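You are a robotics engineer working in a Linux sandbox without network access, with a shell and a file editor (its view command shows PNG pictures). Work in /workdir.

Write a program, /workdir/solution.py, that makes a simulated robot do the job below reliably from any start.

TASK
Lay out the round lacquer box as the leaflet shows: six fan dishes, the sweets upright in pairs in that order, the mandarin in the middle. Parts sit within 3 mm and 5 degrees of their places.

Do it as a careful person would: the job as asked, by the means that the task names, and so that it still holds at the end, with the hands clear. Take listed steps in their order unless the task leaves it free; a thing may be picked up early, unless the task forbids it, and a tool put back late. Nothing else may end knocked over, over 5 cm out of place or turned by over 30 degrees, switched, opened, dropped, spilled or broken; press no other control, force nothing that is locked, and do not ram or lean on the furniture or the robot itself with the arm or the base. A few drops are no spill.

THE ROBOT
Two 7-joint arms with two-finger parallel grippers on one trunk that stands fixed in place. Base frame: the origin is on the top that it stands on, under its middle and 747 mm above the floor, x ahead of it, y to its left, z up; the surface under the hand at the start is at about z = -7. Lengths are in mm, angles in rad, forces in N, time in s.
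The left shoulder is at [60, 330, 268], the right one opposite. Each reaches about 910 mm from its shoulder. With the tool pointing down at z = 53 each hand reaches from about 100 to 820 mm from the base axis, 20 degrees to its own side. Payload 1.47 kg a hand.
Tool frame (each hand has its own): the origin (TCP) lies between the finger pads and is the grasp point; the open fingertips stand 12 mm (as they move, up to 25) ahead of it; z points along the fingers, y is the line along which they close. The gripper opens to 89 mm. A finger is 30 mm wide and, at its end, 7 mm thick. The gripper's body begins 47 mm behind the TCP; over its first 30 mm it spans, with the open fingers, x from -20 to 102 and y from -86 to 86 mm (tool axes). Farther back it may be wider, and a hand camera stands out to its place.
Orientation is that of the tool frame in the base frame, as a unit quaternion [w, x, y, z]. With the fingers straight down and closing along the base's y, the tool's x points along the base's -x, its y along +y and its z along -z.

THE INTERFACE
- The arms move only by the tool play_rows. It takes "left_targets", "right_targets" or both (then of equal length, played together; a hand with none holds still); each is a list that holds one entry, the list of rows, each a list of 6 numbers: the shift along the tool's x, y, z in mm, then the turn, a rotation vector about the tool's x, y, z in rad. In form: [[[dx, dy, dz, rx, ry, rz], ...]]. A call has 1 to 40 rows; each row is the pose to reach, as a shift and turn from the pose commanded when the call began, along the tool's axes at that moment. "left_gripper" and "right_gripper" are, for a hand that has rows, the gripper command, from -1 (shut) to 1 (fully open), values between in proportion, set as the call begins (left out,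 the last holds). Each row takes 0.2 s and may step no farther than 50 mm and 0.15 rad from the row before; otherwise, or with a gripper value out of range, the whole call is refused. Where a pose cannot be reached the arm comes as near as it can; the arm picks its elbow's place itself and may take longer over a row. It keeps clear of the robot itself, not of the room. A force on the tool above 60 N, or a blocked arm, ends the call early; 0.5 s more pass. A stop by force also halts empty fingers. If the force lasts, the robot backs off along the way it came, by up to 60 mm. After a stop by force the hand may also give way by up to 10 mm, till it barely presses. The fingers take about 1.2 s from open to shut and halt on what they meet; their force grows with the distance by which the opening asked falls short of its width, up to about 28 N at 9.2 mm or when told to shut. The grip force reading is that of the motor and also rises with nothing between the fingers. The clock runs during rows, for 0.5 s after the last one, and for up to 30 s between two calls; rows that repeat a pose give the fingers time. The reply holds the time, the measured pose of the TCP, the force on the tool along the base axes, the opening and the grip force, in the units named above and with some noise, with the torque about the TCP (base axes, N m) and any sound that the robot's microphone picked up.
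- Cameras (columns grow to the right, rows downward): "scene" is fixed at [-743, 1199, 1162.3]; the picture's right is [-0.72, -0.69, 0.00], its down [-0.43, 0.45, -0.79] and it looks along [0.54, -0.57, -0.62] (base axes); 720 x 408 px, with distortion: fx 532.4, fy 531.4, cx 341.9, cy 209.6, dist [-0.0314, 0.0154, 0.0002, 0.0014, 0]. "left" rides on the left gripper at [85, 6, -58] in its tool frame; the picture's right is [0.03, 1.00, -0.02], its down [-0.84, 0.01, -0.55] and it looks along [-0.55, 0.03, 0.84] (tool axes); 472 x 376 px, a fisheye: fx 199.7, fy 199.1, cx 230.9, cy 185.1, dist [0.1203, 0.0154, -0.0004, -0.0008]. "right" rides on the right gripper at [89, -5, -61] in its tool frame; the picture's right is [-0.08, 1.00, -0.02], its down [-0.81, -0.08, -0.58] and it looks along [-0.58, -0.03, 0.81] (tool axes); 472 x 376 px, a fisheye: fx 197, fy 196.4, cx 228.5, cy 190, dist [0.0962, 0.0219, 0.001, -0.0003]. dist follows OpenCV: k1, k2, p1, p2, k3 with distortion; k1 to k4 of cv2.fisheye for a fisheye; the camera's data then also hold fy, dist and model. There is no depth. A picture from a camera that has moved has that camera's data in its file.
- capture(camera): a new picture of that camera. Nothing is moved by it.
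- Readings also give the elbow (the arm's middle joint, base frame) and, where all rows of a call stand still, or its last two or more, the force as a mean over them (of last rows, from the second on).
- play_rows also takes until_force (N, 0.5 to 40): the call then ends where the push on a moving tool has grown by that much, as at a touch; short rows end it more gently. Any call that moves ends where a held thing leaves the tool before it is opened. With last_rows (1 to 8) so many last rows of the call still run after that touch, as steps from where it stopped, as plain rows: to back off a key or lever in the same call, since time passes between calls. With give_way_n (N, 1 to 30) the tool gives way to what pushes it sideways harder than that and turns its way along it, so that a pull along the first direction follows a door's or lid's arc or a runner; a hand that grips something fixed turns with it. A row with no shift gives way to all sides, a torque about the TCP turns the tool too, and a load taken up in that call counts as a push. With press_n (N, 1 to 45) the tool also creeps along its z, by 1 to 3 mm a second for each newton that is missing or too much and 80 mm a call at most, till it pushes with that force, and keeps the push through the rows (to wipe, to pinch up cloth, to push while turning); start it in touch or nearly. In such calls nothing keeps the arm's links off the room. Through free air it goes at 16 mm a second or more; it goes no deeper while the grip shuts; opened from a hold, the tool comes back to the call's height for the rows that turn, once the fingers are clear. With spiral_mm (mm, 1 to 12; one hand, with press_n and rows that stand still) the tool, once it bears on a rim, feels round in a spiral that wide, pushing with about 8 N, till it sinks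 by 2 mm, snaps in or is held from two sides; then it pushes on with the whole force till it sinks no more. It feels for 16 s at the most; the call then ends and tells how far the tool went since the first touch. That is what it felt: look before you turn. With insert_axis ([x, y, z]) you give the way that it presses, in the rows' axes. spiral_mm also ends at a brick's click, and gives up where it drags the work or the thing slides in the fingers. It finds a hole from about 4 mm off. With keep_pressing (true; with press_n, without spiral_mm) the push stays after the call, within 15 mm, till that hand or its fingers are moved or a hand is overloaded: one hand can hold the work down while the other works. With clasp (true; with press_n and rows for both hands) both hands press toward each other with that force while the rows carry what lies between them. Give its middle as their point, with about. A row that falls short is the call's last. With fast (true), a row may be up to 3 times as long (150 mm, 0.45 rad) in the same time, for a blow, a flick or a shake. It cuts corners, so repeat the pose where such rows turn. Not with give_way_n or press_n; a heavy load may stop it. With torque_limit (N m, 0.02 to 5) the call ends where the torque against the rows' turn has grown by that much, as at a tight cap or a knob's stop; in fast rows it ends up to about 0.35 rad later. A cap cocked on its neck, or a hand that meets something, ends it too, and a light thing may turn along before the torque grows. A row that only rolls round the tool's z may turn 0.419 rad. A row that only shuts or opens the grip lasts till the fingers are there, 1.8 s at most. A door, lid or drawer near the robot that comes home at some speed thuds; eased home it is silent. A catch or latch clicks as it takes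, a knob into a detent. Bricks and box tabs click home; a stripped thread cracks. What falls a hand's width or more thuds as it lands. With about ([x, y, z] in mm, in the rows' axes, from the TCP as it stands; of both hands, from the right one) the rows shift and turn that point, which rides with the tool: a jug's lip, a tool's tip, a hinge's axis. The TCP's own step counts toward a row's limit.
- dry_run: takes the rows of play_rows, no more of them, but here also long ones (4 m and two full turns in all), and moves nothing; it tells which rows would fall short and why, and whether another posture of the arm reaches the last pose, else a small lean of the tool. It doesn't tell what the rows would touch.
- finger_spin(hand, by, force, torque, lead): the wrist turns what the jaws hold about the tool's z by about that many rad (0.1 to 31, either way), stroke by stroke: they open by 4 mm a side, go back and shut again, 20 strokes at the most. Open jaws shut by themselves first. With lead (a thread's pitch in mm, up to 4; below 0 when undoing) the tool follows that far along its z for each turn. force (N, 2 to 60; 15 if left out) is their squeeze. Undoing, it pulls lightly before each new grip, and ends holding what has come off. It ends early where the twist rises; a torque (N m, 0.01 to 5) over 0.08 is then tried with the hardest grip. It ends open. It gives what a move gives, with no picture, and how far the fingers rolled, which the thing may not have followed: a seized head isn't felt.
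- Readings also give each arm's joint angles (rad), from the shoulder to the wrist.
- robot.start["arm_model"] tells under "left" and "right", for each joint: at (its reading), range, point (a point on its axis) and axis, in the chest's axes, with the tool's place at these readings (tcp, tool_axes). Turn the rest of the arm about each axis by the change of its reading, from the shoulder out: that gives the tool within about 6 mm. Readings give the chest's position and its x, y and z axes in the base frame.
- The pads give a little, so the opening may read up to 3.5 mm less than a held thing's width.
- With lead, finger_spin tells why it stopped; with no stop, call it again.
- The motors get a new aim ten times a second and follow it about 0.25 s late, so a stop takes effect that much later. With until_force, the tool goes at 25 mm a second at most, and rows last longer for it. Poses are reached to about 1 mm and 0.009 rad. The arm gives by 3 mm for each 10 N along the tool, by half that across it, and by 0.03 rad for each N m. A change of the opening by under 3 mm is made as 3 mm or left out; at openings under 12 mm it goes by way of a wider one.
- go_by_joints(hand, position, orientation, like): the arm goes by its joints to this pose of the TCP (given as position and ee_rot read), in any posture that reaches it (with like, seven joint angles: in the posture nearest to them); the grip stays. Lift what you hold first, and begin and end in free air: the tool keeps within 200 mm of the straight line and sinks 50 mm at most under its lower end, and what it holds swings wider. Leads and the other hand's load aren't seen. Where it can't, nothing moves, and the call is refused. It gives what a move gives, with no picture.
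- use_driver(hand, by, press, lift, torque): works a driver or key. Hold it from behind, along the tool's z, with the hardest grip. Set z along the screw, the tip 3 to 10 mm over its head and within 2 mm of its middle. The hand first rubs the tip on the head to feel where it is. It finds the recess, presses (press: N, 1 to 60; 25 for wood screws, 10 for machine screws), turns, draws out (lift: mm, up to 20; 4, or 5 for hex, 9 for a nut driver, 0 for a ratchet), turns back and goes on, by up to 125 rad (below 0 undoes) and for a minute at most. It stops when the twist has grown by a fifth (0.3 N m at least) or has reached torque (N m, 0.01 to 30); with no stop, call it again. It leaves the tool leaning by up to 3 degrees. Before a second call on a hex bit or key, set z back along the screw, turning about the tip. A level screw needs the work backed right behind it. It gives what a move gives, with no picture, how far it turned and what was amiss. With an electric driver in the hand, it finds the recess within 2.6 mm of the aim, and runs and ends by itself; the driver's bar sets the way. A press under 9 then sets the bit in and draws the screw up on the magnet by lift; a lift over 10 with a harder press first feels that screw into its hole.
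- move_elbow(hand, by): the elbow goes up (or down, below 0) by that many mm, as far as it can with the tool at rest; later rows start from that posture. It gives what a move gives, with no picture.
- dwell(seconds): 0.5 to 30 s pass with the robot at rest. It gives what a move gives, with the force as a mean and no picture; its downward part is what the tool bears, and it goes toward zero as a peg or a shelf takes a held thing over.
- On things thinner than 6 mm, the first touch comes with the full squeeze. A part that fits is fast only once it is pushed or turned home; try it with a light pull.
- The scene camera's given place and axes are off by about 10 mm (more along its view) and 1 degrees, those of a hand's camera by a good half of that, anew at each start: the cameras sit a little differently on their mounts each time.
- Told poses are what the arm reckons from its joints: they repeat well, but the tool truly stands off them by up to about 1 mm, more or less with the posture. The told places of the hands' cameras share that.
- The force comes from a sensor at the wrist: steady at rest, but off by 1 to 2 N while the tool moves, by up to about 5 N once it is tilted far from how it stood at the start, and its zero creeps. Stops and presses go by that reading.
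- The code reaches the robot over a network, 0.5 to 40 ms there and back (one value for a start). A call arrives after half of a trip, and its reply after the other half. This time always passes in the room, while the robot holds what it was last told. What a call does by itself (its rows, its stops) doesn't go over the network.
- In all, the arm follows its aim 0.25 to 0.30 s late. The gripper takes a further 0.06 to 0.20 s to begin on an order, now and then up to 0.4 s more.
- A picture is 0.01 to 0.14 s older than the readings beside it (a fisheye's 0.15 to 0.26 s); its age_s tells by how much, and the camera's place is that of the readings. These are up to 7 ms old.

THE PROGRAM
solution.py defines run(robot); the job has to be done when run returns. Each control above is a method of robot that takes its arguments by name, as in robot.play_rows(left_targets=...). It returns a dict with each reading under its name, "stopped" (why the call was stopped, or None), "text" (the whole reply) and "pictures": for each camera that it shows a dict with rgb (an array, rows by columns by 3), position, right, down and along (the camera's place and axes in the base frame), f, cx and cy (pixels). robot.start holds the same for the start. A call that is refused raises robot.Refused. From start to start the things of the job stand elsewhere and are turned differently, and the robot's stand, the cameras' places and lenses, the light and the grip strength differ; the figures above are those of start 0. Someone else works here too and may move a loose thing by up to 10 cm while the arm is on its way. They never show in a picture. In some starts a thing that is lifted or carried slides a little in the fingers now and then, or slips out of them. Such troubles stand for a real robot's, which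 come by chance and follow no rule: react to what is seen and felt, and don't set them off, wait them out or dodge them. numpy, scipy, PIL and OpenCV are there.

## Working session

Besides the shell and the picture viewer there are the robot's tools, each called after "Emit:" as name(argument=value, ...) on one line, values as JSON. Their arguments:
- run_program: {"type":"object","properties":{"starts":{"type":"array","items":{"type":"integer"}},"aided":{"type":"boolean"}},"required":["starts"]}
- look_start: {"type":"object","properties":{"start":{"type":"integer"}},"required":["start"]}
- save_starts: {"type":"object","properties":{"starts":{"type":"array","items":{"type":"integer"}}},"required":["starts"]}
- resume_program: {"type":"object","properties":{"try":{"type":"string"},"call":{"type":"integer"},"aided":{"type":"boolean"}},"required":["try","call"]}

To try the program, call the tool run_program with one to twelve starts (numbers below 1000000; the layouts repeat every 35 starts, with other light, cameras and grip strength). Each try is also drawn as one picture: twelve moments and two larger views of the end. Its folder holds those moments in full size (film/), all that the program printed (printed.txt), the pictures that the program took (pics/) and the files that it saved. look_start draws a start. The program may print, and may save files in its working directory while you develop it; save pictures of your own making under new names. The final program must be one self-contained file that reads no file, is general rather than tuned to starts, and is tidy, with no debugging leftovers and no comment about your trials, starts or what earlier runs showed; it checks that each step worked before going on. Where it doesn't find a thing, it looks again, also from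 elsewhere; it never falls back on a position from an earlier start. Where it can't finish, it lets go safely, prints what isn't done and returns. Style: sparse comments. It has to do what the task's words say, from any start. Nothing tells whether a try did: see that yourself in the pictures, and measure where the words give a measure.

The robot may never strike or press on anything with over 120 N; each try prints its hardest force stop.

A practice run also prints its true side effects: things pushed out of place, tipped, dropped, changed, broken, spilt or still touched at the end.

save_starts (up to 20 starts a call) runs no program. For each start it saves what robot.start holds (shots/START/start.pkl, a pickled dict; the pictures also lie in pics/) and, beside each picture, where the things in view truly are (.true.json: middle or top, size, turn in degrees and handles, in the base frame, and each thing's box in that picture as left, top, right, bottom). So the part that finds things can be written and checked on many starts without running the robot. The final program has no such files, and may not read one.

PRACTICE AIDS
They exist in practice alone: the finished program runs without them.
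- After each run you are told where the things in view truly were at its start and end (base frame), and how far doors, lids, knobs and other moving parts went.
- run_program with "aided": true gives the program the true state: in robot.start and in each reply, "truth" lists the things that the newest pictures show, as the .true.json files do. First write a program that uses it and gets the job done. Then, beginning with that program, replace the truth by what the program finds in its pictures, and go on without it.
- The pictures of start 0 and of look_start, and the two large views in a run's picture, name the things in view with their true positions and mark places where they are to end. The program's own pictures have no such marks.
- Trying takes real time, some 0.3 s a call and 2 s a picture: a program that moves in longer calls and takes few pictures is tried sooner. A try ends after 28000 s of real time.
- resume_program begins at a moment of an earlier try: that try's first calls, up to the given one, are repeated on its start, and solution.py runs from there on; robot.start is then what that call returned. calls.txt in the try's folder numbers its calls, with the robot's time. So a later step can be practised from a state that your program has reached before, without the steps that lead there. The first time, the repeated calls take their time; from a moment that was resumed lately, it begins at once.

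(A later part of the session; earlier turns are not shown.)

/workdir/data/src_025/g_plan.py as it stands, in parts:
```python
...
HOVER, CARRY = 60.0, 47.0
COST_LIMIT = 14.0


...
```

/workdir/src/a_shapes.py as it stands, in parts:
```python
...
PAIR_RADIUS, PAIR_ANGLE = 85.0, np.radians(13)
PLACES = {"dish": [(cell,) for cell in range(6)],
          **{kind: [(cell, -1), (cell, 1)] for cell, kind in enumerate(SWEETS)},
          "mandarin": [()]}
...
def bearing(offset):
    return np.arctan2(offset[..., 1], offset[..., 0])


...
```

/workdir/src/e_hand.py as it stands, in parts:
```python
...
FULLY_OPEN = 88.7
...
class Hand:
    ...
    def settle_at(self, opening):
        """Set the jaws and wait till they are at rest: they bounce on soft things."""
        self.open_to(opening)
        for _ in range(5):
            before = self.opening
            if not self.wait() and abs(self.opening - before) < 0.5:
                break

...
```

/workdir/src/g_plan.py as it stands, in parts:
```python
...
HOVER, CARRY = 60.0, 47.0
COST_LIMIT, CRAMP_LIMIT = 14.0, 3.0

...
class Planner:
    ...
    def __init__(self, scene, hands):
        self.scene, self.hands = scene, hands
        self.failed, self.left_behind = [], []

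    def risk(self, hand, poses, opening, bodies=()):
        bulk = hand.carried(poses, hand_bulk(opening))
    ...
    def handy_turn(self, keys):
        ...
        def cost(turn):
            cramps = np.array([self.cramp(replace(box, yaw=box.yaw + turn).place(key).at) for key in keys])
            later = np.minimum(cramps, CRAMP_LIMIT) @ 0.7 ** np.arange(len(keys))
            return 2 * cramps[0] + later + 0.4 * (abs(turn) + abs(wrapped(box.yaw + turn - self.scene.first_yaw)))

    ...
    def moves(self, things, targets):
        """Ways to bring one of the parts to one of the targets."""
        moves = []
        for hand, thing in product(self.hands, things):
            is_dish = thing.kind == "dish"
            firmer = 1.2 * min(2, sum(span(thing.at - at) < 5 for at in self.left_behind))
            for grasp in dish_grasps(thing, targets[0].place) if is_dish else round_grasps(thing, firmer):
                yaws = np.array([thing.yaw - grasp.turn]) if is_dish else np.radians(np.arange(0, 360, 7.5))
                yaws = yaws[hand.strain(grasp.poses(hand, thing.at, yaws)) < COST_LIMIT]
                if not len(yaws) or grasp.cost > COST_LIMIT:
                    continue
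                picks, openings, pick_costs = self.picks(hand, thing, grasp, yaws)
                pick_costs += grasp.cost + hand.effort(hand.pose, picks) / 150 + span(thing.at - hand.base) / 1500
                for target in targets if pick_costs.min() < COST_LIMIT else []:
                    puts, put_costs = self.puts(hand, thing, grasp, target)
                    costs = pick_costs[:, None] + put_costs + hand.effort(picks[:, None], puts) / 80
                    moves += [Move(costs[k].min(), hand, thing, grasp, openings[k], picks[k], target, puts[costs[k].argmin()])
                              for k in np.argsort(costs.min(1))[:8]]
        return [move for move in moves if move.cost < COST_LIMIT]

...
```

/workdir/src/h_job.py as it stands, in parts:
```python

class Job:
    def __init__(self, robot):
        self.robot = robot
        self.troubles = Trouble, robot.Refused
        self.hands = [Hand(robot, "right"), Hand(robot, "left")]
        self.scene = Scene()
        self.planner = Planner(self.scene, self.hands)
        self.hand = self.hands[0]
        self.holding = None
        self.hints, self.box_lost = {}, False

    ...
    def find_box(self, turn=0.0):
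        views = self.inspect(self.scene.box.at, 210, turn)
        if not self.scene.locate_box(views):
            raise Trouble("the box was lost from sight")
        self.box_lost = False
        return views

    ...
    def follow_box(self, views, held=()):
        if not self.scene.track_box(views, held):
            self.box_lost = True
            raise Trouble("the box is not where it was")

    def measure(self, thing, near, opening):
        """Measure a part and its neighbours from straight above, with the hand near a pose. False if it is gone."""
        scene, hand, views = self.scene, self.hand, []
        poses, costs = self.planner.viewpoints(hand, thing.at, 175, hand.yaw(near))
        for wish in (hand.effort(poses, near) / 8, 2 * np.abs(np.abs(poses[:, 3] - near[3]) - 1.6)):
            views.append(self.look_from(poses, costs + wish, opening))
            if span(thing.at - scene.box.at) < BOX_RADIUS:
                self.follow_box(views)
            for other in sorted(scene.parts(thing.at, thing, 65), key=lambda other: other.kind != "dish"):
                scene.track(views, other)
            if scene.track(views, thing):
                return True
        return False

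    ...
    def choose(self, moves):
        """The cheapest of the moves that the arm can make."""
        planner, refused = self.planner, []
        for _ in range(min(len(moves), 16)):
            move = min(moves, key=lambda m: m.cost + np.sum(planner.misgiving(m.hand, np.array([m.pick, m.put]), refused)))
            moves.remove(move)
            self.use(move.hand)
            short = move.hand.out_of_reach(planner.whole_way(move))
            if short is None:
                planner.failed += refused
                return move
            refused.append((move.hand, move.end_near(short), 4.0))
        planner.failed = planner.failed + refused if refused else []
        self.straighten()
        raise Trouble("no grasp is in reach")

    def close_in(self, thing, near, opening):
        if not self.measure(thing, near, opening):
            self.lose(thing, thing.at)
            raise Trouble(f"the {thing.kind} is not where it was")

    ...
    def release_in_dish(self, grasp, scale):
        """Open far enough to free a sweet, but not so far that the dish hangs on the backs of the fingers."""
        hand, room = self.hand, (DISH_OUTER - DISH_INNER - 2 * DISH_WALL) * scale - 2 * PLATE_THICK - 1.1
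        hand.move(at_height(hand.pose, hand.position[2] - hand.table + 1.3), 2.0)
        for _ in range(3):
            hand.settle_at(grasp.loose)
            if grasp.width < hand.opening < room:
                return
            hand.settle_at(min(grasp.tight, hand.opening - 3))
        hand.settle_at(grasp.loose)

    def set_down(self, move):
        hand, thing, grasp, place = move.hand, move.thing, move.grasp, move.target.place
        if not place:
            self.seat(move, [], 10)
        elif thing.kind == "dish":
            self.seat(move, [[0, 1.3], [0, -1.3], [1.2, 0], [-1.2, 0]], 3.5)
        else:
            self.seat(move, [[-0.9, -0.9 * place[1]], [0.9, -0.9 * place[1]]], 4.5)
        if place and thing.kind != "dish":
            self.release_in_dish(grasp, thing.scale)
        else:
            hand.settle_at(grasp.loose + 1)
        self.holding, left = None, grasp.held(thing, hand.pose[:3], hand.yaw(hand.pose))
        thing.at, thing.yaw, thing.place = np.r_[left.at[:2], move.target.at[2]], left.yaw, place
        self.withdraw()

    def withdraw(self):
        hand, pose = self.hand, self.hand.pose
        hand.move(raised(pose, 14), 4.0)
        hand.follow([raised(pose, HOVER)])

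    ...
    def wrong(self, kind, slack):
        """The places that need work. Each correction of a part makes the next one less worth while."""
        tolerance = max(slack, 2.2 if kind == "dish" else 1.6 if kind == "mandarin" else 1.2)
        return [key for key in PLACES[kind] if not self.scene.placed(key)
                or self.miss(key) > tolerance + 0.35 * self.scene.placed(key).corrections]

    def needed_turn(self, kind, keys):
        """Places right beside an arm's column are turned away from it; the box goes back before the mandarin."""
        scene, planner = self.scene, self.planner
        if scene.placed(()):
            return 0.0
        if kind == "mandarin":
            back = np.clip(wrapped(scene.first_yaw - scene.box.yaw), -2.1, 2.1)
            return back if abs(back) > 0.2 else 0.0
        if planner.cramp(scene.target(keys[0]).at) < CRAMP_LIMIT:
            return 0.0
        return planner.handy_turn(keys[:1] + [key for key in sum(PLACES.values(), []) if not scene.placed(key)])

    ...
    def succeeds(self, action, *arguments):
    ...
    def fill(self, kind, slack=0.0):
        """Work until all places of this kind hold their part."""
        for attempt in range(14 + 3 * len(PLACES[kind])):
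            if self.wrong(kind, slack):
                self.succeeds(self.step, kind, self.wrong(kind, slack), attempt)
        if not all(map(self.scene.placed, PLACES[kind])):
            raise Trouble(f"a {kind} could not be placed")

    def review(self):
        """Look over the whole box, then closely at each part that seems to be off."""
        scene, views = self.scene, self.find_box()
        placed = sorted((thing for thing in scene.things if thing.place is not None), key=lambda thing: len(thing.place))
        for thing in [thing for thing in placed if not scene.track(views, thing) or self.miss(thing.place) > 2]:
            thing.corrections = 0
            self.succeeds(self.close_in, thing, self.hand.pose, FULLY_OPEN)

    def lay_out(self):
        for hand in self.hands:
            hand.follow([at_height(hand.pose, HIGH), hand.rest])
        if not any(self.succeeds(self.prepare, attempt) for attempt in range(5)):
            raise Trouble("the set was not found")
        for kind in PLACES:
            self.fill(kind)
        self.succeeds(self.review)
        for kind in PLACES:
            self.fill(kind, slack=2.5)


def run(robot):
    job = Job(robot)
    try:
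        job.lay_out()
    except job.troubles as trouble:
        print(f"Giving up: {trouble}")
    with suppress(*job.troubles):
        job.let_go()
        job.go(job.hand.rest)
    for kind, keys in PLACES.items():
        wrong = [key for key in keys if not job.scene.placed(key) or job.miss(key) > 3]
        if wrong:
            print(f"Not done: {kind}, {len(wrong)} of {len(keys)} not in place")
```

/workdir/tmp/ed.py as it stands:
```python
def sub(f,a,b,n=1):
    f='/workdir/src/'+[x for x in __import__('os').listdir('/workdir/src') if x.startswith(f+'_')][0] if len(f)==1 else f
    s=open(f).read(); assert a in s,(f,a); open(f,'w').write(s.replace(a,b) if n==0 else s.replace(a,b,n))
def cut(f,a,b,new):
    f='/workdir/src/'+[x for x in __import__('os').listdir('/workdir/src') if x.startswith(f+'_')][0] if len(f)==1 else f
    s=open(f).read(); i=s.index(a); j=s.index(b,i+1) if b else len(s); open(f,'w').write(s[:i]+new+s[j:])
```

```bash
cd /workdir && cat > tmp/ed5.py <<'E'
import sys; sys.path.insert(0,'tmp')
from ed import *
sub('g','COST_LIMIT, CRAMP_LIMIT = 14.0, 3.0','COST_LIMIT = 14.0\nCRAMPED, VERY_CRAMPED = 3.0, 9.0')
sub('g','''        self.failed, self.left_behind = [], []
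''','''        self.failed, self.left_behind = [], []
        self.cramp_limit = VERY_CRAMPED
''')
sub('g','later = np.minimum(cramps, CRAMP_LIMIT) @ 0.7 ** np.arange(len(keys))','later = np.minimum(cramps / self.cramp_limit, 1) @ 0.7 ** np.arange(len(keys))')
sub('g','return 2 * cramps[0] + later +','return 2 * cramps[0] + 3 * later +')
sub('g','firmer = 1.2 * min(2,','firmer = min(2,')
sub('h','''        planner.failed = planner.failed + refused if refused else []
''','''        planner.failed, planner.cramp_limit = planner.failed + refused if refused else [], CRAMPED
''')
sub('h','.at) < CRAMP_LIMIT','.at) < planner.cramp_limit',0)
sub('h','-2.1, 2.1)','-2.6, 2.6)')
sub('h','''                self.follow_box(views)
            for other''','''                self.follow_box(views, [thing])
            for other''')
sub('h','''            hand.settle_at(grasp.loose + 1)
        self.withdraw()

    def miss''','''            hand.settle_at(grasp.loose + 1)
        self.withdraw()
        self.find_box()
        self.close_in(dish, hand.pose, hand.opening)

    def miss''')
cut('h','    def review(self):','    def lay_out','''    def review(self):
        """Look closely at every part in the box. True if all are in their places."""
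        scene = self.scene
        self.succeeds(self.find_box)
        for thing in sorted(scene.things, key=lambda thing: bearing(thing.at - scene.box.at)):
            thing.corrections = 0
            if thing.kind != "dish" and not self.box_lost:
                self.succeeds(self.close_in, thing, self.hand.pose, FULLY_OPEN)
        return not self.box_lost and not any(self.wrong(kind, FINAL_SLACK) for kind in PLACES)

''')
cut('h','''        self.succeeds(self.review)
''','\n\ndef run(','''        for _ in range(3):
            if self.review():
                break
            for kind in PLACES:
                self.fill(kind, FINAL_SLACK)
''')
sub('h','''

class Job:''','''

FINAL_SLACK = 1.9


class Job:''')
E
python tmp/ed5.py; grep -n "PAIR_RADIUS" src/*.py; cat tmp/h5.py | head -40; sed -n 305,320p src/h_job.py
```

```text
src/a_shapes.py:30:PAIR_RADIUS, PAIR_ANGLE = 85.0, np.radians(13)
src/a_shapes.py:191:        at = PAIR_RADIUS * unit(yaw) + (BOX_FLOOR + DISH_FLOOR) * UP
exec(open('/workdir/dev/off.py').read())
R={}
for name in runs(*sys.argv[1:]):
    D=pickle.load(open(f'/workdir/data/{name}.pkl','rb')); B={e['v'][0]:e for e in D['box'] if e['ok'] and e['true'] and len(e['v'])==1}
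    last={}
    for e in D['track']:
        if e['ok'] and len(e['v'])==1 and e['now']['place']: last[e['v'][0]]=e
    for v,e in last.items():
        if v in B and e['true']:
            b=B[v]; y=bearing(e['now']['at']-b['now']['at']); a=turned(e['now']['at']-e['true'][0],-y); c=turned(b['now']['at']-b['true'][0],-y)
            if span(a)<4 and span(c)<4: R.setdefault(e['now']['kind'],[]).append(np.r_[a,c])
for k,v in R.items(): v=np.array(v); print(k[:6],len(v),v.mean(0),v.std(0),'diff sd',(v[:,:2]-v[:,3:5]).std(0))
        hand, sweet, was = move.hand, move.thing, move.thing.at
        self.close_in(sweet, move.pick, move.opening)
        target = self.scene.target(sweet.place)
        start, end, rest = self.planner.push_poses(hand, sweet, move.grasp, target, hand.yaw(move.pick))
        if span(sweet.at - was) < 3 and rest < self.miss(sweet.place) - 0.2:
            self.reach_down(move, start, move.opening)
            if hand.move(end, 1.2):
                hand.move(end, 1.2)
            hand.move(raised(hand.between(end, start, 1.5 / span(end - start))[0], 12), 4.0)
            hand.follow([raised(end, HOVER)])
            sweet.at = move.grasp.held(sweet, end[:3], hand.yaw(end)).at
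            self.close_in(sweet, move.pick, move.opening)

    def turn_box(self, move):
        """Turn the box on the spot by one of its dishes, and ease that dish back to the middle of its play."""
        scene, hand, dish, turn = self.scene, move.hand, move.thing, move.target.yaw - move.thing.yaw
```

```bash
cd /workdir && python - <<'E'
import sys; sys.path.insert(0,'tmp')
from ed import *
sub('a','PAIR_RADIUS, PAIR_ANGLE = 85.0,','PAIR_RADIUS, PAIR_ANGLE = 85.3,')
sub('h','self.close_in(dish, hand.pose, hand.opening)','self.close_in(dish, self.hand.pose, FULLY_OPEN)')
E
./mk; df -h /workdir | tail -1; ls runs | tr '\n' ' '
```

```text
1942 solution.py
/dev/vda        252G  5.4G   76G   7% /
002_start1 004_start0 005_start0 006_start0 007_start0 008_start0 009_start0 010_start0 011_start0 011_start1 011_start15 011_start19 011_start7 011_start9 012_start0 013_start0 014_start0 015_start0 015_start12 015_start16 016_start36 016_start37 016_start38 016_start39 016_start40 016_start41 016_start43 016_start45 016_start46 016_start48 016_start49 016_start50 017_start47 017_start51 017_start70 017_start71 017_start74 017_start75 018_start70 019_start71 019_start75 020_start0 020_start71 020_start75 021_start0 021_start12 021_start71 021_start75 022_start15 022_start28 022_start30 022_start4 023_start0 023_start12 023_start15 023_start28 023_start30 023_start32 023_start4 023_start9 024_start0 024_start1 024_start4 024_start7 025_start1 025_start10 025_start13 025_start15 025_start24 025_start29 025_start3 025_start30 025_start33 025_start5 026_start4 027_start4 028_start4 029_start0 029_start1 029_start2 029_start3 030_start24 030_start30 031_start24 031_start3 032_start11 032_start15 032_start23 032_start24 032_start29 032_start30 033_start0 033_start1 033_start7 
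```

Emit:
run_program(starts=[6,8,14,17,18,20,21,22,25,26,27,31], aided=true)

```text
start 6: the program ran to its end; ended at 1458 s after 971 calls; force stops 0; side effects: sweet rose broken; sweet taro broken; picture: runs/034_start6/film.png
truly, at the start (base frame, mm): round lacquer box middle [308.0, -42.0, 6.0], turned -87.0 degrees; fan dish middle [136.0, 105.0, 7.0], turned 104.0 degrees; fan dish middle [232.0, 269.0, 7.0], turned 46.0 degrees; fan dish middle [286.0, 162.0, 7.0], turned -22.0 degrees; fan dish middle [370.0, 315.0, 7.0], turned -84.0 degrees; fan dish middle [424.0, 170.0, 7.0], turned 172.0 degrees; fan dish middle [593.0, 309.0, 7.0], turned 134.0 degrees; sesame ball middle [293.0, -355.0, 13.0], turned -130.0 degrees; sesame ball middle [254.0, -367.0, 13.0], turned -161.0 degrees; green tea ball middle [221.0, -240.0, 13.0], turned -95.0 degrees; green tea ball middle [352.0, -278.0, 13.0], turned -148.0 degrees; cocoa cookie middle [354.0, -339.0, 8.0], turned -25.0 degrees; cocoa cookie middle [417.0, -333.0, 8.0], turned 20.0 degrees; rose coconut ball middle [416.0, -253.0, 13.0], turned -81.0 degrees; rose coconut ball middle [297.0, -231.0, 13.0], turned -154.0 degrees; almond cookie middle [245.0, -327.0, 8.0], turned -118.0 degrees
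truly, at the end (base frame, mm): round lacquer box middle [306.0, -41.0, 6.0], turned -86.0 degrees; fan dish middle [244.0, -82.0, 15.0], turned 124.0 degrees; fan dish middle [369.0, 0.0, 15.0], turned -56.0 degrees; fan dish middle [300.0, 33.0, 15.0], turned 4.0 degrees; fan dish middle [374.0, -74.0, 15.0], turned -116.0 degrees; fan dish middle [311.0, -116.0, 15.0], turned -176.0 degrees; fan dish middle [239.0, -8.0, 15.0], turned 64.0 degrees; sesame ball middle [294.0, -120.0, 21.0], turned -162.0 degrees; sesame ball middle [330.0, -118.0, 21.0], turned -103.0 degrees; green tea ball middle [384.0, -60.0, 21.0], turned -121.0 degrees; green tea ball middle [370.0, -91.0, 21.0], turned -111.0 degrees; cocoa cookie middle [382.0, -15.0, 16.0], turned 18.0 degrees; cocoa cookie middle [361.0, 16.0, 16.0], turned -32.0 degrees; rose coconut ball middle [318.0, 37.0, 21.0], turned 76.0 degrees; rose coconut ball middle [284.0, 34.0, 21.0], turned -64.0 degrees; almond cookie middle [230.0, -21.0, 16.0], turned -130.0 degrees
the dish does not go into its place
no grasp is in reach
no grasp is in reach
no grasp is in reach
d 0.5/0.9 0.4/1.3 0.6/1.5 1.3/0.8 0.6/0.5 0.9/0.7 s 1.0/0.5 0.4/0.8 g 0.7/1.9 0.9/1.0 c 1.9/3.0 0.8/1.6 r 0.9/1.1 1.9/2.0 a 2.8 0.9/2.8 t 1.0 1.1 m 0.6
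calls 972 pics 164 real 1131 s, robot 1020 s

start 8: the program ran to its end; ended at 1738 s after 1133 calls; force stops 0; side effects: sweet taro broken; picture: runs/034_start8/film.png
truly, at the start (base frame, mm): round lacquer box middle [345.0, -173.0, 0.0], turned -104.0 degrees; fan dish middle [141.0, 1.0, 2.0], turned -41.0 degrees; fan dish middle [203.0, 257.0, 2.0], turned 31.0 degrees; fan dish middle [299.0, 24.0, 2.0], turned -162.0 degrees; fan dish middle [330.0, 183.0, 2.0], turned -65.0 degrees; fan dish middle [416.0, 89.0, 2.0], turned -16.0 degrees; fan dish middle [536.0, 142.0, 2.0], turned 172.0 degrees; sesame ball middle [396.0, -346.0, 8.0], turned -159.0 degrees; sesame ball middle [316.0, -377.0, 8.0], turned 149.0 degrees; green tea ball middle [254.0, -440.0, 8.0], turned -112.0 degrees; green tea ball middle [307.0, -503.0, 8.0], turned 34.0 degrees; cocoa cookie middle [318.0, -442.0, 3.0], turned 76.0 degrees; cocoa cookie middle [440.0, -397.0, 3.0], turned -112.0 degrees; rose coconut ball middle [391.0, -418.0, 8.0], turned -56.0 degrees; rose coconut ball middle [414.0, -459.0, 8.0], turned -131.0 degrees; almond cookie middle [360.0, -491.0, 3.0], turned -131.0 degrees
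truly, at the end (base frame, mm): round lacquer box middle [284.0, -175.0, 0.0], turned -104.0 degrees; fan dish middle [304.0, -97.0, 10.0], turned -14.0 degrees; fan dish middle [265.0, -253.0, 10.0], turned 167.0 degrees; fan dish middle [342.0, -230.0, 10.0], turned -133.0 degrees; fan dish middle [361.0, -151.0, 10.0], turned -73.0 degrees; fan dish middle [227.0, -118.0, 10.0], turned 45.0 degrees; fan dish middle [207.0, -198.0, 10.0], turned 107.0 degrees; sesame ball middle [247.0, -251.0, 16.0], turned -126.0 degrees; sesame ball middle [283.0, -262.0, 16.0], turned 140.0 degrees; green tea ball middle [333.0, -246.0, 16.0], turned -123.0 degrees; green tea ball middle [356.0, -218.0, 16.0], turned -12.0 degrees; cocoa cookie middle [359.0, -132.0, 11.0], turned 83.0 degrees; cocoa cookie middle [369.0, -169.0, 11.0], turned 177.0 degrees; rose coconut ball middle [323.0, -98.0, 16.0], turned -5.0 degrees; rose coconut ball middle [286.0, -88.0, 16.0], turned 159.0 degrees; almond cookie middle [212.0, -131.0, 11.0], turned -171.0 degrees
the box was not felt where it was seen
the taro swirl puff is not where it was
the taro swirl puff is not where it was
the taro swirl puff is not where it was
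d 0.9/0.5 0.6/0.8 0.7/2.0 0.5/0.7 0.7/1.6 1.7/1.0 s 0.9/2.2 1.3/1.0 g 0.6/2.4 0.9/2.3 c 1.2/1.8 0.2/1.3 r 1.1/0.3 1.7/1.0 a 1.7 1.6/1.9 t 1.3 0.8 m 2.2
calls 1134 pics 195 real 1286 s, robot 1188 s

start 14: the program ran to its end; ended at 1253 s after 781 calls; force stops 0; side effects: sweet rose broken; picture: runs/034_start14/film.png
truly, at the start (base frame, mm): round lacquer box middle [321.0, -32.0, 7.0], turned -88.0 degrees; fan dish middle [141.0, 157.0, 9.0], turned 120.0 degrees; fan dish middle [256.0, 332.0, 9.0], turned 73.0 degrees; fan dish middle [317.0, 171.0, 9.0], turned -123.0 degrees; fan dish middle [615.0, 234.0, 9.0], turned -129.0 degrees; fan dish middle [492.0, 203.0, 9.0], turned -114.0 degrees; fan dish middle [486.0, 373.0, 9.0], turned 38.0 degrees; sesame ball middle [351.0, -279.0, 15.0], turned 172.0 degrees; sesame ball middle [263.0, -344.0, 15.0], turned 81.0 degrees; green tea ball middle [286.0, -199.0, 15.0], turned 167.0 degrees; green tea ball middle [340.0, -220.0, 15.0], turned -3.0 degrees; cocoa cookie middle [246.0, -264.0, 10.0], turned -91.0 degrees; cocoa cookie middle [442.0, -311.0, 10.0], turned -81.0 degrees; rose coconut ball middle [396.0, -197.0, 15.0], turned 115.0 degrees; rose coconut ball middle [307.0, -267.0, 15.0], turned 100.0 degrees; almond cookie middle [406.0, -274.0, 10.0], turned 129.0 degrees
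truly, at the end (base frame, mm): round lacquer box middle [321.0, -32.0, 7.0], turned -88.0 degrees; fan dish middle [254.0, -74.0, 17.0], turned 123.0 degrees; fan dish middle [251.0, 6.0, 17.0], turned 63.0 degrees; fan dish middle [391.0, -69.0, 17.0], turned -118.0 degrees; fan dish middle [325.0, -111.0, 17.0], turned -178.0 degrees; fan dish middle [388.0, 10.0, 17.0], turned -58.0 degrees; fan dish middle [317.0, 48.0, 17.0], turned 2.0 degrees; sesame ball middle [343.0, -114.0, 23.0], turned -164.0 degrees; sesame ball middle [305.0, -115.0, 23.0], turned -167.0 degrees; green tea ball middle [402.0, -54.0, 23.0], turned 152.0 degrees; green tea ball middle [386.0, -87.0, 23.0], turned 25.0 degrees; cocoa cookie middle [380.0, 27.0, 18.0], turned -144.0 degrees; cocoa cookie middle [401.0, -5.0, 18.0], turned -134.0 degrees; rose coconut ball middle [337.0, 52.0, 23.0], turned 61.0 degrees; rose coconut ball middle [299.0, 51.0, 23.0], turned 72.0 degrees; almond cookie middle [257.0, 25.0, 18.0], turned 172.0 degrees
d 0.6/1.3 0.2/0.4 1.0/0.3 0.9/1.7 0.7/1.0 0.5/0.3 s 0.8/0.3 0.5/0.1 g 1.0/1.2 0.9/0.9 c 1.0/0.6 1.3/1.4 r 1.0/0.8 1.5/1.1 a 0.2/1.4 1.4 t 0.9 1.4 m 0.6
calls 782 pics 121 real 946 s, robot 860 s

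start 17: the program ran to its end; ended at 1469 s after 951 calls; force stops 0; side effects: sweet green broken; picture: runs/034_start17/film.png
truly, at the start (base frame, mm): round lacquer box middle [310.0, -195.0, 9.0], turned -163.0 degrees; fan dish middle [480.0, 56.0, 11.0], turned -107.0 degrees; fan dish middle [122.0, 183.0, 11.0], turned 99.0 degrees; fan dish middle [308.0, 15.0, 11.0], turned -125.0 degrees; fan dish middle [274.0, 190.0, 11.0], turned -60.0 degrees; fan dish middle [104.0, -82.0, 11.0], turned 105.0 degrees; fan dish middle [602.0, 140.0, 11.0], turned 65.0 degrees; sesame ball middle [332.0, -549.0, 17.0], turned 25.0 degrees; sesame ball middle [283.0, -410.0, 17.0], turned 121.0 degrees; green tea ball middle [396.0, -411.0, 17.0], turned -52.0 degrees; green tea ball middle [407.0, -466.0, 17.0], turned -41.0 degrees; cocoa cookie middle [394.0, -513.0, 12.0], turned -99.0 degrees; cocoa cookie middle [191.0, -468.0, 12.0], turned 142.0 degrees; rose coconut ball middle [218.0, -508.0, 17.0], turned 163.0 degrees; rose coconut ball middle [348.0, -411.0, 17.0], turned 88.0 degrees; almond cookie middle [232.0, -415.0, 12.0], turned 140.0 degrees
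truly, at the end (base frame, mm): round lacquer box middle [311.0, -195.0, 9.0], turned -163.0 degrees; fan dish middle [386.0, -172.0, 19.0], turned -73.0 degrees; fan dish middle [235.0, -217.0, 19.0], turned 106.0 degrees; fan dish middle [368.0, -249.0, 19.0], turned -133.0 degrees; fan dish middle [330.0, -119.0, 19.0], turned -13.0 degrees; fan dish middle [293.0, -272.0, 19.0], turned 167.0 degrees; fan dish middle [254.0, -141.0, 19.0], turned 46.0 degrees; sesame ball middle [309.0, -280.0, 25.0], turned 107.0 degrees; sesame ball middle [274.0, -271.0, 25.0], turned 148.0 degrees; green tea ball middle [383.0, -237.0, 25.0], turned -105.0 degrees; green tea ball middle [359.0, -266.0, 25.0], turned -61.0 degrees; cocoa cookie middle [394.0, -190.0, 20.0], turned -81.0 degrees; cocoa cookie middle [383.0, -154.0, 20.0], turned -108.0 degrees; rose coconut ball middle [312.0, -111.0, 25.0], turned 139.0 degrees; rose coconut ball middle [349.0, -119.0, 25.0], turned 160.0 degrees; almond cookie middle [265.0, -126.0, 20.0], turned -145.0 degrees
no grasp is in reach
no grasp is in reach
no grasp is in reach
no grasp is in reach
no grasp is in reach
d 0.8/0.8 0.7/0.6 1.0/0.1 0.8/1.4 0.7/0.7 0.9/1.5 s 1.5/0.3 0.6/2.1 g 1.8/1.4 1.3/1.0 c 1.2/1.4 1.3/1.5 r 1.2/1.1 1.1/1.0 a 1.5/1.4 1.8 t 1.1 0.4 m 1.3
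calls 952 pics 161 real 1133 s, robot 1021 s

start 18: the program ran to its end; ended at 1595 s after 1008 calls; force stops 0; side effects: none; picture: runs/034_start18/film.png
truly, at the start (base frame, mm): round lacquer box middle [231.0, -6.0, 5.0], turned -7.0 degrees; fan dish middle [142.0, 218.0, 6.0], turned 172.0 degrees; fan dish middle [244.0, 421.0, 6.0], turned 75.0 degrees; fan dish middle [375.0, 210.0, 6.0], turned -95.0 degrees; fan dish middle [389.0, 334.0, 6.0], turned 164.0 degrees; fan dish middle [453.0, 257.0, 6.0], turned -105.0 degrees; fan dish middle [527.0, 374.0, 6.0], turned 1.0 degrees; sesame ball middle [403.0, -164.0, 12.0], turned 96.0 degrees; sesame ball middle [308.0, -254.0, 12.0], turned 145.0 degrees; green tea ball middle [217.0, -268.0, 12.0], turned 85.0 degrees; green tea ball middle [227.0, -194.0, 12.0], turned -70.0 degrees; cocoa cookie middle [428.0, -299.0, 8.0], turned 102.0 degrees; cocoa cookie middle [375.0, -238.0, 8.0], turned 17.0 degrees; rose coconut ball middle [341.0, -210.0, 12.0], turned 43.0 degrees; rose coconut ball middle [284.0, -195.0, 12.0], turned 148.0 degrees; almond cookie middle [354.0, -320.0, 8.0], turned -60.0 degrees
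truly, at the end (base frame, mm): round lacquer box middle [227.0, -3.0, 5.0], turned -6.0 degrees; fan dish middle [258.0, -70.0, 14.0], turned -156.0 degrees; fan dish middle [198.0, 65.0, 14.0], turned 24.0 degrees; fan dish middle [302.0, -11.0, 14.0], turned -96.0 degrees; fan dish middle [153.0, 5.0, 14.0], turned 84.0 degrees; fan dish middle [183.0, -63.0, 14.0], turned 145.0 degrees; fan dish middle [271.0, 58.0, 14.0], turned -36.0 degrees; sesame ball middle [276.0, -68.0, 20.0], turned 27.0 degrees; sesame ball middle [243.0, -81.0, 20.0], turned 170.0 degrees; green tea ball middle [308.0, 6.0, 20.0], turned 140.0 degrees; green tea ball middle [303.0, -28.0, 20.0], turned -6.0 degrees; cocoa cookie middle [257.0, 70.0, 15.0], turned 48.0 degrees; cocoa cookie middle [288.0, 49.0, 15.0], turned 34.0 degrees; rose coconut ball middle [180.0, 61.0, 20.0], turned -12.0 degrees; rose coconut ball middle [211.0, 76.0, 20.0], turned 96.0 degrees; almond cookie middle [152.0, 22.0, 15.0], turned -131.0 degrees
the dish does not go into its place
the arm fell short
no grasp is in reach
no grasp is in reach
no grasp is in reach
no grasp is in reach
Not done: almond cookie, 1 of 2 not in place
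d 0.7/1.2 0.3/1.0 0.9/0.8 0.3/1.3 0.7/0.2 0.5/0.3 s 0.3/0.9 1.5/1.4 g 0.6/1.1 1.6/1.7 c 1.2/0.8 1.6/1.5 r 1.3/0.8 0.9/1.2 a 1.3/1.3 3.0 t 1.1 0.7 m 1.2
calls 1009 pics 159 real 1286 s, robot 1108 s

start 20: the program ran to its end; ended at 1752 s after 1090 calls; force stops 0; side effects: none; picture: runs/034_start20/film.png
truly, at the start (base frame, mm): round lacquer box middle [362.0, 54.0, 3.0], turned -100.0 degrees; fan dish middle [208.0, 278.0, 5.0], turned 169.0 degrees; fan dish middle [151.0, 442.0, 5.0], turned 96.0 degrees; fan dish middle [391.0, 269.0, 5.0], turned -79.0 degrees; fan dish middle [387.0, 435.0, 5.0], turned -169.0 degrees; fan dish middle [477.0, 255.0, 5.0], turned -104.0 degrees; fan dish middle [584.0, 416.0, 5.0], turned -78.0 degrees; sesame ball middle [348.0, -133.0, 11.0], turned -115.0 degrees; sesame ball middle [368.0, -284.0, 11.0], turned -73.0 degrees; green tea ball middle [268.0, -151.0, 11.0], turned 64.0 degrees; green tea ball middle [234.0, -205.0, 11.0], turned 130.0 degrees; cocoa cookie middle [365.0, -212.0, 6.0], turned -20.0 degrees; cocoa cookie middle [312.0, -239.0, 6.0], turned 92.0 degrees; rose coconut ball middle [427.0, -302.0, 11.0], turned -154.0 degrees; rose coconut ball middle [449.0, -215.0, 11.0], turned -54.0 degrees; almond cookie middle [257.0, -103.0, 6.0], turned -172.0 degrees
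truly, at the end (base frame, mm): round lacquer box middle [361.0, 54.0, 3.0], turned -100.0 degrees; fan dish middle [288.0, 25.0, 13.0], turned 110.0 degrees; fan dish middle [301.0, 105.0, 13.0], turned 51.0 degrees; fan dish middle [436.0, 82.0, 13.0], turned -70.0 degrees; fan dish middle [423.0, 3.0, 13.0], turned -129.0 degrees; fan dish middle [349.0, -25.0, 13.0], turned 171.0 degrees; fan dish middle [375.0, 132.0, 13.0], turned -9.0 degrees; sesame ball middle [329.0, -24.0, 19.0], turned -126.0 degrees; sesame ball middle [367.0, -30.0, 19.0], turned -21.0 degrees; green tea ball middle [437.0, 15.0, 19.0], turned 111.0 degrees; green tea ball middle [414.0, -14.0, 19.0], turned 160.0 degrees; cocoa cookie middle [446.0, 62.0, 14.0], turned 32.0 degrees; cocoa cookie middle [433.0, 100.0, 14.0], turned 130.0 degrees; rose coconut ball middle [357.0, 139.0, 19.0], turned 123.0 degrees; rose coconut ball middle [393.0, 132.0, 19.0], turned -30.0 degrees; almond cookie middle [310.0, 121.0, 14.0], turned 167.0 degrees
the dish does not go into its place
stopped in row 6 (right hand): the held thing left the tool; the commanded pose is now the measured one
stopped in row 16 (right hand): the held thing left the tool; the commanded pose is now the measured one
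the fingers met something beside the cocoa cookie
the fingers met something beside the cocoa cookie
the cocoa cookie is not where it was
Not done: cocoa cookie, 1 of 2 not in place
d 1.0/2.1 0.6/1.4 0.5/1.2 0.6/0.2 0.5/0.6 1.1/2.4 s 1.3/1.3 1.3/1.8 g 1.4/1.8 1.3/0.4 c 3.1/2.4 1.2/0.7T180 r 0.2/1.3 1.2/0.5 a 0.4/1.0 0.6 t 1.5 0.5 m 1.3
calls 1091 pics 172 real 1372 s, robot 1185 s

start 21: the program ran to its end; ended at 1340 s after 818 calls; force stops 0; side effects: none; picture: runs/034_start21/film.png
truly, at the start (base frame, mm): round lacquer box middle [342.0, -283.0, 8.0], turned -113.0 degrees; fan dish middle [218.0, -89.0, 9.0], turned -111.0 degrees; fan dish middle [192.0, 85.0, 9.0], turned 164.0 degrees; fan dish middle [368.0, -106.0, 9.0], turned -83.0 degrees; fan dish middle [348.0, 65.0, 9.0], turned -98.0 degrees; fan dish middle [451.0, -75.0, 9.0], turned -79.0 degrees; fan dish middle [501.0, 83.0, 9.0], turned 73.0 degrees; sesame ball middle [355.0, -495.0, 16.0], turned -96.0 degrees; sesame ball middle [270.0, -500.0, 16.0], turned -127.0 degrees; green tea ball middle [165.0, -530.0, 16.0], turned -33.0 degrees; green tea ball middle [288.0, -584.0, 16.0], turned -4.0 degrees; cocoa cookie middle [316.0, -654.0, 11.0], turned -49.0 degrees; cocoa cookie middle [362.0, -632.0, 11.0], turned 126.0 degrees; rose coconut ball middle [207.0, -675.0, 16.0], turned -56.0 degrees; rose coconut ball middle [264.0, -649.0, 16.0], turned 78.0 degrees; almond cookie middle [189.0, -613.0, 11.0], turned 56.0 degrees
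truly, at the end (base frame, mm): round lacquer box middle [343.0, -282.0, 8.0], turned -113.0 degrees; fan dish middle [390.0, -344.0, 17.0], turned -142.0 degrees; fan dish middle [265.0, -291.0, 17.0], turned 96.0 degrees; fan dish middle [420.0, -273.0, 17.0], turned -83.0 degrees; fan dish middle [312.0, -353.0, 17.0], turned 158.0 degrees; fan dish middle [373.0, -211.0, 17.0], turned -23.0 degrees; fan dish middle [297.0, -220.0, 17.0], turned 37.0 degrees; sesame ball middle [328.0, -364.0, 24.0], turned -105.0 degrees; sesame ball middle [294.0, -350.0, 24.0], turned -125.0 degrees; green tea ball middle [377.0, -358.0, 24.0], turned 21.0 degrees; green tea ball middle [407.0, -336.0, 24.0], turned 37.0 degrees; cocoa cookie middle [421.0, -255.0, 19.0], turned 152.0 degrees; cocoa cookie middle [425.0, -290.0, 19.0], turned 128.0 degrees; rose coconut ball middle [357.0, -200.0, 24.0], turned -151.0 degrees; rose coconut ball middle [391.0, -214.0, 24.0], turned 138.0 degrees; almond cookie middle [280.0, -228.0, 19.0], turned 15.0 degrees
stopped in row 5 (left hand): the held thing left the tool; the commanded pose is now the measured one
d 1.3/0.8 1.7/0.3 0.6/0.5 1.0/0.6 0.4/0.7 0.9/1.1 s 0.4/0.4 0.5/0.6 g 0.5/0.3 1.2/0.3 c 1.0/1.3 1.1/1.6 r 1.3/1.2 0.9/0.6 a 0.6 0.5/1.0 t 0.2 0.4 m 0.5
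calls 819 pics 123 real 987 s, robot 911 s

start 22: the program ran to its end; ended at 1262 s after 808 calls; force stops 0; side effects: none; picture: runs/034_start22/film.png
truly, at the start (base frame, mm): round lacquer box middle [332.0, -5.0, 1.0], turned -91.0 degrees; fan dish middle [190.0, 194.0, 2.0], turned -75.0 degrees; fan dish middle [208.0, 380.0, 2.0], turned -98.0 degrees; fan dish middle [313.0, 238.0, 2.0], turned -68.0 degrees; fan dish middle [318.0, 371.0, 2.0], turned -68.0 degrees; fan dish middle [440.0, 197.0, 2.0], turned -110.0 degrees; fan dish middle [425.0, 353.0, 2.0], turned -83.0 degrees; sesame ball middle [478.0, -127.0, 9.0], turned 56.0 degrees; sesame ball middle [319.0, -302.0, 9.0], turned -9.0 degrees; green tea ball middle [443.0, -214.0, 9.0], turned 15.0 degrees; green tea ball middle [455.0, -284.0, 9.0], turned 116.0 degrees; cocoa cookie middle [391.0, -286.0, 3.0], turned 58.0 degrees; cocoa cookie middle [515.0, -250.0, 3.0], turned 152.0 degrees; rose coconut ball middle [283.0, -256.0, 9.0], turned 18.0 degrees; rose coconut ball middle [410.0, -150.0, 9.0], turned -17.0 degrees; almond cookie middle [289.0, -207.0, 3.0], turned 155.0 degrees
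truly, at the end (base frame, mm): round lacquer box middle [332.0, -5.0, 1.0], turned -91.0 degrees; fan dish middle [332.0, -85.0, 11.0], turned 179.0 degrees; fan dish middle [262.0, 36.0, 11.0], turned 59.0 degrees; fan dish middle [402.0, 35.0, 11.0], turned -60.0 degrees; fan dish middle [333.0, 76.0, 11.0], turned -1.0 degrees; fan dish middle [402.0, -45.0, 11.0], turned -120.0 degrees; fan dish middle [261.0, -43.0, 11.0], turned 120.0 degrees; sesame ball middle [351.0, -89.0, 17.0], turned 80.0 degrees; sesame ball middle [313.0, -88.0, 17.0], turned -48.0 degrees; green tea ball middle [395.0, -63.0, 17.0], turned 34.0 degrees; green tea ball middle [414.0, -30.0, 17.0], turned 149.0 degrees; cocoa cookie middle [414.0, 21.0, 12.0], turned 94.0 degrees; cocoa cookie middle [395.0, 53.0, 12.0], turned -124.0 degrees; rose coconut ball middle [313.0, 80.0, 17.0], turned -18.0 degrees; almond cookie middle [269.0, 55.0, 12.0], turned -170.0 degrees; almond cookie middle [248.0, 22.0, 12.0], turned -69.0 degrees
d 0.8/1.5 1.2/1.8 0.7/1.1 0.7/0.6 0.6/1.1 0.7/1.1 s 1.6/2.3 0.3/1.2 g 1.3/2.3 0.2/1.8 c 1.4/2.5 1.1/1.4 r 0.3/2.2 0.5/1.0 a 0.4/0.7 1.1 t 0.2 0.7 m 0.8
calls 809 pics 126 real 999 s, robot 904 s

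start 25: the program ran to its end; ended at 1453 s after 923 calls; force stops 0; side effects: none; picture: runs/034_start25/film.png
truly, at the start (base frame, mm): round lacquer box middle [338.0, -68.0, 6.0], turned -88.0 degrees; fan dish middle [169.0, 154.0, 7.0], turned -17.0 degrees; fan dish middle [192.0, 318.0, 7.0], turned -86.0 degrees; fan dish middle [363.0, 200.0, 7.0], turned -100.0 degrees; fan dish middle [351.0, 313.0, 7.0], turned 87.0 degrees; fan dish middle [484.0, 200.0, 7.0], turned -78.0 degrees; fan dish middle [523.0, 359.0, 7.0], turned 16.0 degrees; sesame ball middle [174.0, -305.0, 14.0], turned 113.0 degrees; sesame ball middle [376.0, -388.0, 14.0], turned -11.0 degrees; green tea ball middle [246.0, -351.0, 14.0], turned -92.0 degrees; green tea ball middle [285.0, -248.0, 14.0], turned 48.0 degrees; cocoa cookie middle [299.0, -379.0, 9.0], turned 14.0 degrees; cocoa cookie middle [358.0, -440.0, 9.0], turned 137.0 degrees; rose coconut ball middle [396.0, -339.0, 14.0], turned 121.0 degrees; rose coconut ball middle [348.0, -277.0, 14.0], turned -177.0 degrees; almond cookie middle [196.0, -269.0, 9.0], turned -36.0 degrees
truly, at the end (base frame, mm): round lacquer box middle [338.0, -68.0, 6.0], turned -88.0 degrees; fan dish middle [407.0, -104.0, 15.0], turned -117.0 degrees; fan dish middle [273.0, -110.0, 15.0], turned 122.0 degrees; fan dish middle [404.0, -26.0, 15.0], turned -57.0 degrees; fan dish middle [270.0, -31.0, 15.0], turned 61.0 degrees; fan dish middle [342.0, -146.0, 15.0], turned -178.0 degrees; fan dish middle [336.0, 10.0, 15.0], turned 2.0 degrees; sesame ball middle [324.0, -149.0, 22.0], turned 92.0 degrees; sesame ball middle [360.0, -149.0, 22.0], turned 24.0 degrees; green tea ball middle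 [418.0, -89.0, 22.0], turned -63.0 degrees; green tea ball middle [401.0, -122.0, 22.0], turned 61.0 degrees; cocoa cookie middle [416.0, -42.0, 17.0], turned 65.0 degrees; cocoa cookie middle [396.0, -9.0, 17.0], turned 154.0 degrees; rose coconut ball middle [317.0, 12.0, 22.0], turned 56.0 degrees; rose coconut ball middle [353.0, 13.0, 22.0], turned 141.0 degrees; almond cookie middle [277.0, -14.0, 17.0], turned 46.0 degrees
d 1.4/1.5 0.8/0.9 0.7/1.2 0.6/1.1 0.8/0.8 0.9/1.2 s 0.7/1.9 0.8/0.9 g 1.1/0.6 1.6/0.6 c 1.8/1.2 0.6/0.8 r 0.5/1.0 1.2/0.6 a 0.9/1.8 0.8 t 1.0 0.6 m 0.5
calls 924 pics 143 real 1078 s, robot 986 s

start 26: the program ran to its end; ended at 1661 s after 1012 calls; force stops 0; side effects: sweet sesame broken; picture: runs/034_start26/film.png
truly, at the start (base frame, mm): round lacquer box middle [327.0, -298.0, 0.0], turned -97.0 degrees; fan dish middle [209.0, -72.0, 2.0], turned -74.0 degrees; fan dish middle [244.0, 151.0, 2.0], turned 72.0 degrees; fan dish middle [339.0, -65.0, 2.0], turned -89.0 degrees; fan dish middle [380.0, 67.0, 2.0], turned -75.0 degrees; fan dish middle [425.0, -126.0, 2.0], turned -91.0 degrees; fan dish middle [533.0, -7.0, 2.0], turned 110.0 degrees; sesame ball middle [240.0, -589.0, 8.0], turned -100.0 degrees; sesame ball middle [186.0, -563.0, 8.0], turned -98.0 degrees; green tea ball middle [118.0, -582.0, 8.0], turned -44.0 degrees; green tea ball middle [159.0, -498.0, 8.0], turned 33.0 degrees; cocoa cookie middle [71.0, -570.0, 3.0], turned -23.0 degrees; cocoa cookie middle [212.0, -508.0, 3.0], turned -21.0 degrees; rose coconut ball middle [265.0, -529.0, 8.0], turned 88.0 degrees; rose coconut ball middle [263.0, -470.0, 8.0], turned -96.0 degrees; almond cookie middle [142.0, -428.0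, 3.0], turned 112.0 degrees
truly, at the end (base frame, mm): round lacquer box middle [276.0, -269.0, 0.0], turned -97.0 degrees; fan dish middle [346.0, -239.0, 10.0], turned -67.0 degrees; fan dish middle [215.0, -224.0, 10.0], turned 54.0 degrees; fan dish middle [338.0, -314.0, 10.0], turned -126.0 degrees; fan dish middle [286.0, -194.0, 10.0], turned -7.0 degrees; fan dish middle [268.0, -345.0, 10.0], turned 174.0 degrees; fan dish middle [206.0, -298.0, 10.0], turned 113.0 degrees; sesame ball middle [250.0, -346.0, 16.0], turned -55.0 degrees; sesame ball middle [285.0, -349.0, 16.0], turned -140.0 degrees; green tea ball middle [331.0, -330.0, 16.0], turned -77.0 degrees; green tea ball middle [350.0, -301.0, 16.0], turned 92.0 degrees; cocoa cookie middle [355.0, -255.0, 11.0], turned 38.0 degrees; cocoa cookie middle [342.0, -221.0, 11.0], turned -20.0 degrees; rose coconut ball middle [268.0, -189.0, 16.0], turned -116.0 degrees; rose coconut ball middle [303.0, -193.0, 16.0], turned -50.0 degrees; almond cookie middle [224.0, -208.0, 11.0], turned 122.0 degrees
the box was not felt where it was seen
the arm fell short
d 1.3/1.4 1.2/1.5 0.1/0.3 0.5/0.9 1.3/0.8 1.0/0.7 s 0.5/2.0 0.6/1.4 g 0.9/2.9 0.4/1.4 c 1.6/1.5 0.2/0.1 r 0.2/1.3 1.0/1.4 a 0.7/1.7 1.1 t 0.7 0.4 m 1.5
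calls 1013 pics 166 real 1260 s, robot 1169 s

start 27: the program ran to its end; ended at 1351 s after 890 calls; force stops 0; side effects: none; picture: runs/034_start27/film.png
truly, at the start (base frame, mm): round lacquer box middle [353.0, 92.0, 9.0], turned -94.0 degrees; fan dish middle [150.0, 204.0, 10.0], turned -173.0 degrees; fan dish middle [278.0, 514.0, 10.0], turned 72.0 degrees; fan dish middle [247.0, 286.0, 10.0], turned -105.0 degrees; fan dish middle [393.0, 441.0, 10.0], turned -102.0 degrees; fan dish middle [402.0, 306.0, 10.0], turned 95.0 degrees; fan dish middle [527.0, 429.0, 10.0], turned -78.0 degrees; sesame ball middle [469.0, -98.0, 17.0], turned -20.0 degrees; sesame ball middle [286.0, -230.0, 17.0], turned -54.0 degrees; green tea ball middle [382.0, -117.0, 17.0], turned 130.0 degrees; green tea ball middle [354.0, -230.0, 17.0], turned 44.0 degrees; cocoa cookie middle [312.0, -171.0, 12.0], turned 46.0 degrees; cocoa cookie middle [453.0, -155.0, 12.0], turned 102.0 degrees; rose coconut ball middle [265.0, -162.0, 17.0], turned -170.0 degrees; rose coconut ball middle [373.0, -171.0, 17.0], turned 167.0 degrees; almond cookie middle [409.0, -246.0, 12.0], turned 43.0 degrees
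truly, at the end (base frame, mm): round lacquer box middle [353.0, 92.0, 9.0], turned -94.0 degrees; fan dish middle [358.0, 170.0, 18.0], turned -4.0 degrees; fan dish middle [289.0, 137.0, 18.0], turned 56.0 degrees; fan dish middle [348.0, 15.0, 18.0], turned 175.0 degrees; fan dish middle [423.0, 126.0, 18.0], turned -63.0 degrees; fan dish middle [283.0, 59.0, 18.0], turned 117.0 degrees; fan dish middle [418.0, 49.0, 18.0], turned -124.0 degrees; sesame ball middle [367.0, 10.0, 24.0], turned -6.0 degrees; sesame ball middle [329.0, 12.0, 24.0], turned -93.0 degrees; green tea ball middle [432.0, 62.0, 24.0], turned 146.0 degrees; green tea ball middle [411.0, 32.0, 24.0], turned -10.0 degrees; cocoa cookie middle [435.0, 110.0, 19.0], turned 103.0 degrees; cocoa cookie middle [418.0, 144.0, 19.0], turned 86.0 degrees; rose coconut ball middle [340.0, 174.0, 24.0], turned 133.0 degrees; rose coconut ball middle [377.0, 172.0, 24.0], turned -136.0 degrees; almond cookie middle [275.0, 123.0, 19.0], turned 16.0 degrees
d 0.8/1.0 1.0/0.7 0.7/0.3 1.2/0.5 1.1/1.5 0.8/1.2 s 0.6/0.6 1.2/1.3 g 0.1/1.6 0.7/0.6 c 1.3/0.9 0.9/0.9 r 0.4/0.6 0.9/1.0 a 0.8 0.4/1.0 t 0.8 0.9 m 0.4
calls 891 pics 143 real 1020 s, robot 936 s

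start 31: the program ran to its end; ended at 1082 s after 598 calls; force stops 0; side effects: none; picture: runs/034_start31/film.png
truly, at the start (base frame, mm): round lacquer box middle [342.0, -33.0, 4.0], turned 99.0 degrees; fan dish middle [223.0, 207.0, 5.0], turned 14.0 degrees; fan dish middle [270.0, 406.0, 5.0], turned 13.0 degrees; fan dish middle [380.0, 175.0, 5.0], turned -102.0 degrees; fan dish middle [414.0, 303.0, 5.0], turned -90.0 degrees; fan dish middle [483.0, 176.0, 5.0], turned -107.0 degrees; fan dish middle [661.0, 238.0, 5.0], turned 99.0 degrees; sesame ball middle [338.0, -325.0, 12.0], turned -24.0 degrees; sesame ball middle [258.0, -330.0, 12.0], turned -69.0 degrees; green tea ball middle [208.0, -251.0, 12.0], turned 113.0 degrees; green tea ball middle [357.0, -403.0, 12.0], turned 167.0 degrees; cocoa cookie middle [310.0, -382.0, 7.0], turned -91.0 degrees; cocoa cookie middle [415.0, -344.0, 7.0], turned -120.0 degrees; rose coconut ball middle [170.0, -327.0, 12.0], turned -116.0 degrees; rose coconut ball middle [280.0, -224.0, 12.0], turned -13.0 degrees; almond cookie middle [221.0, -182.0, 7.0], turned 122.0 degrees
truly, at the end (base frame, mm): round lacquer box middle [342.0, -33.0, 4.0], turned 99.0 degrees; fan dish middle [330.0, 47.0, 14.0], turned 8.0 degrees; fan dish middle [280.0, -86.0, 14.0], turned 129.0 degrees; fan dish middle [419.0, -62.0, 14.0], turned -110.0 degrees; fan dish middle [405.0, 17.0, 14.0], turned -51.0 degrees; fan dish middle [355.0, -113.0, 14.0], turned -170.0 degrees; fan dish middle [267.0, -4.0, 14.0], turned 70.0 degrees; sesame ball middle [337.0, -121.0, 20.0], turned -41.0 degrees; sesame ball middle [375.0, -113.0, 20.0], turned 4.0 degrees; green tea ball middle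 [427.0, -44.0, 20.0], turned -34.0 degrees; green tea ball middle [415.0, -81.0, 20.0], turned 109.0 degrees; cocoa cookie middle [419.0, 5.0, 15.0], turned -19.0 degrees; cocoa cookie middle [333.0, -62.0, 11.0], turned -68.0 degrees; rose coconut ball middle [394.0, 34.0, 20.0], turned 2.0 degrees; almond cookie middle [404.0, -275.0, 7.0], turned 61.0 degrees; taro swirl puff middle [341.0, -260.0, 12.0], turned 118.0 degrees
stopped in row 1 (right hand): the held thing left the tool; the commanded pose is now the measured one
the rose coconut ball is not where it was
no grasp is in reach
no grasp is in reach
no grasp is in reach
no grasp is in reach
Giving up: a rose coconut ball could not be placed
Not done: rose coconut ball, 1 of 2 not in place
Not done: almond cookie, 2 of 2 not in place
Not done: taro swirl puff, 2 of 2 not in place
Not done: mandarin, 1 of 1 not in place
d 0.6/0.4 0.7/1.5 1.0/0.9 1.2/0.7 0.8/0.5 1.0/2.3 s 1.0/1.6 1.0/0.8 g 0.7/1.1 1.2/1.6 c 0.7/1.2 1.4 r - 1.5/0.7 a - - t - - m -
calls 599 pics 83 real 878 s, robot 706 s
```

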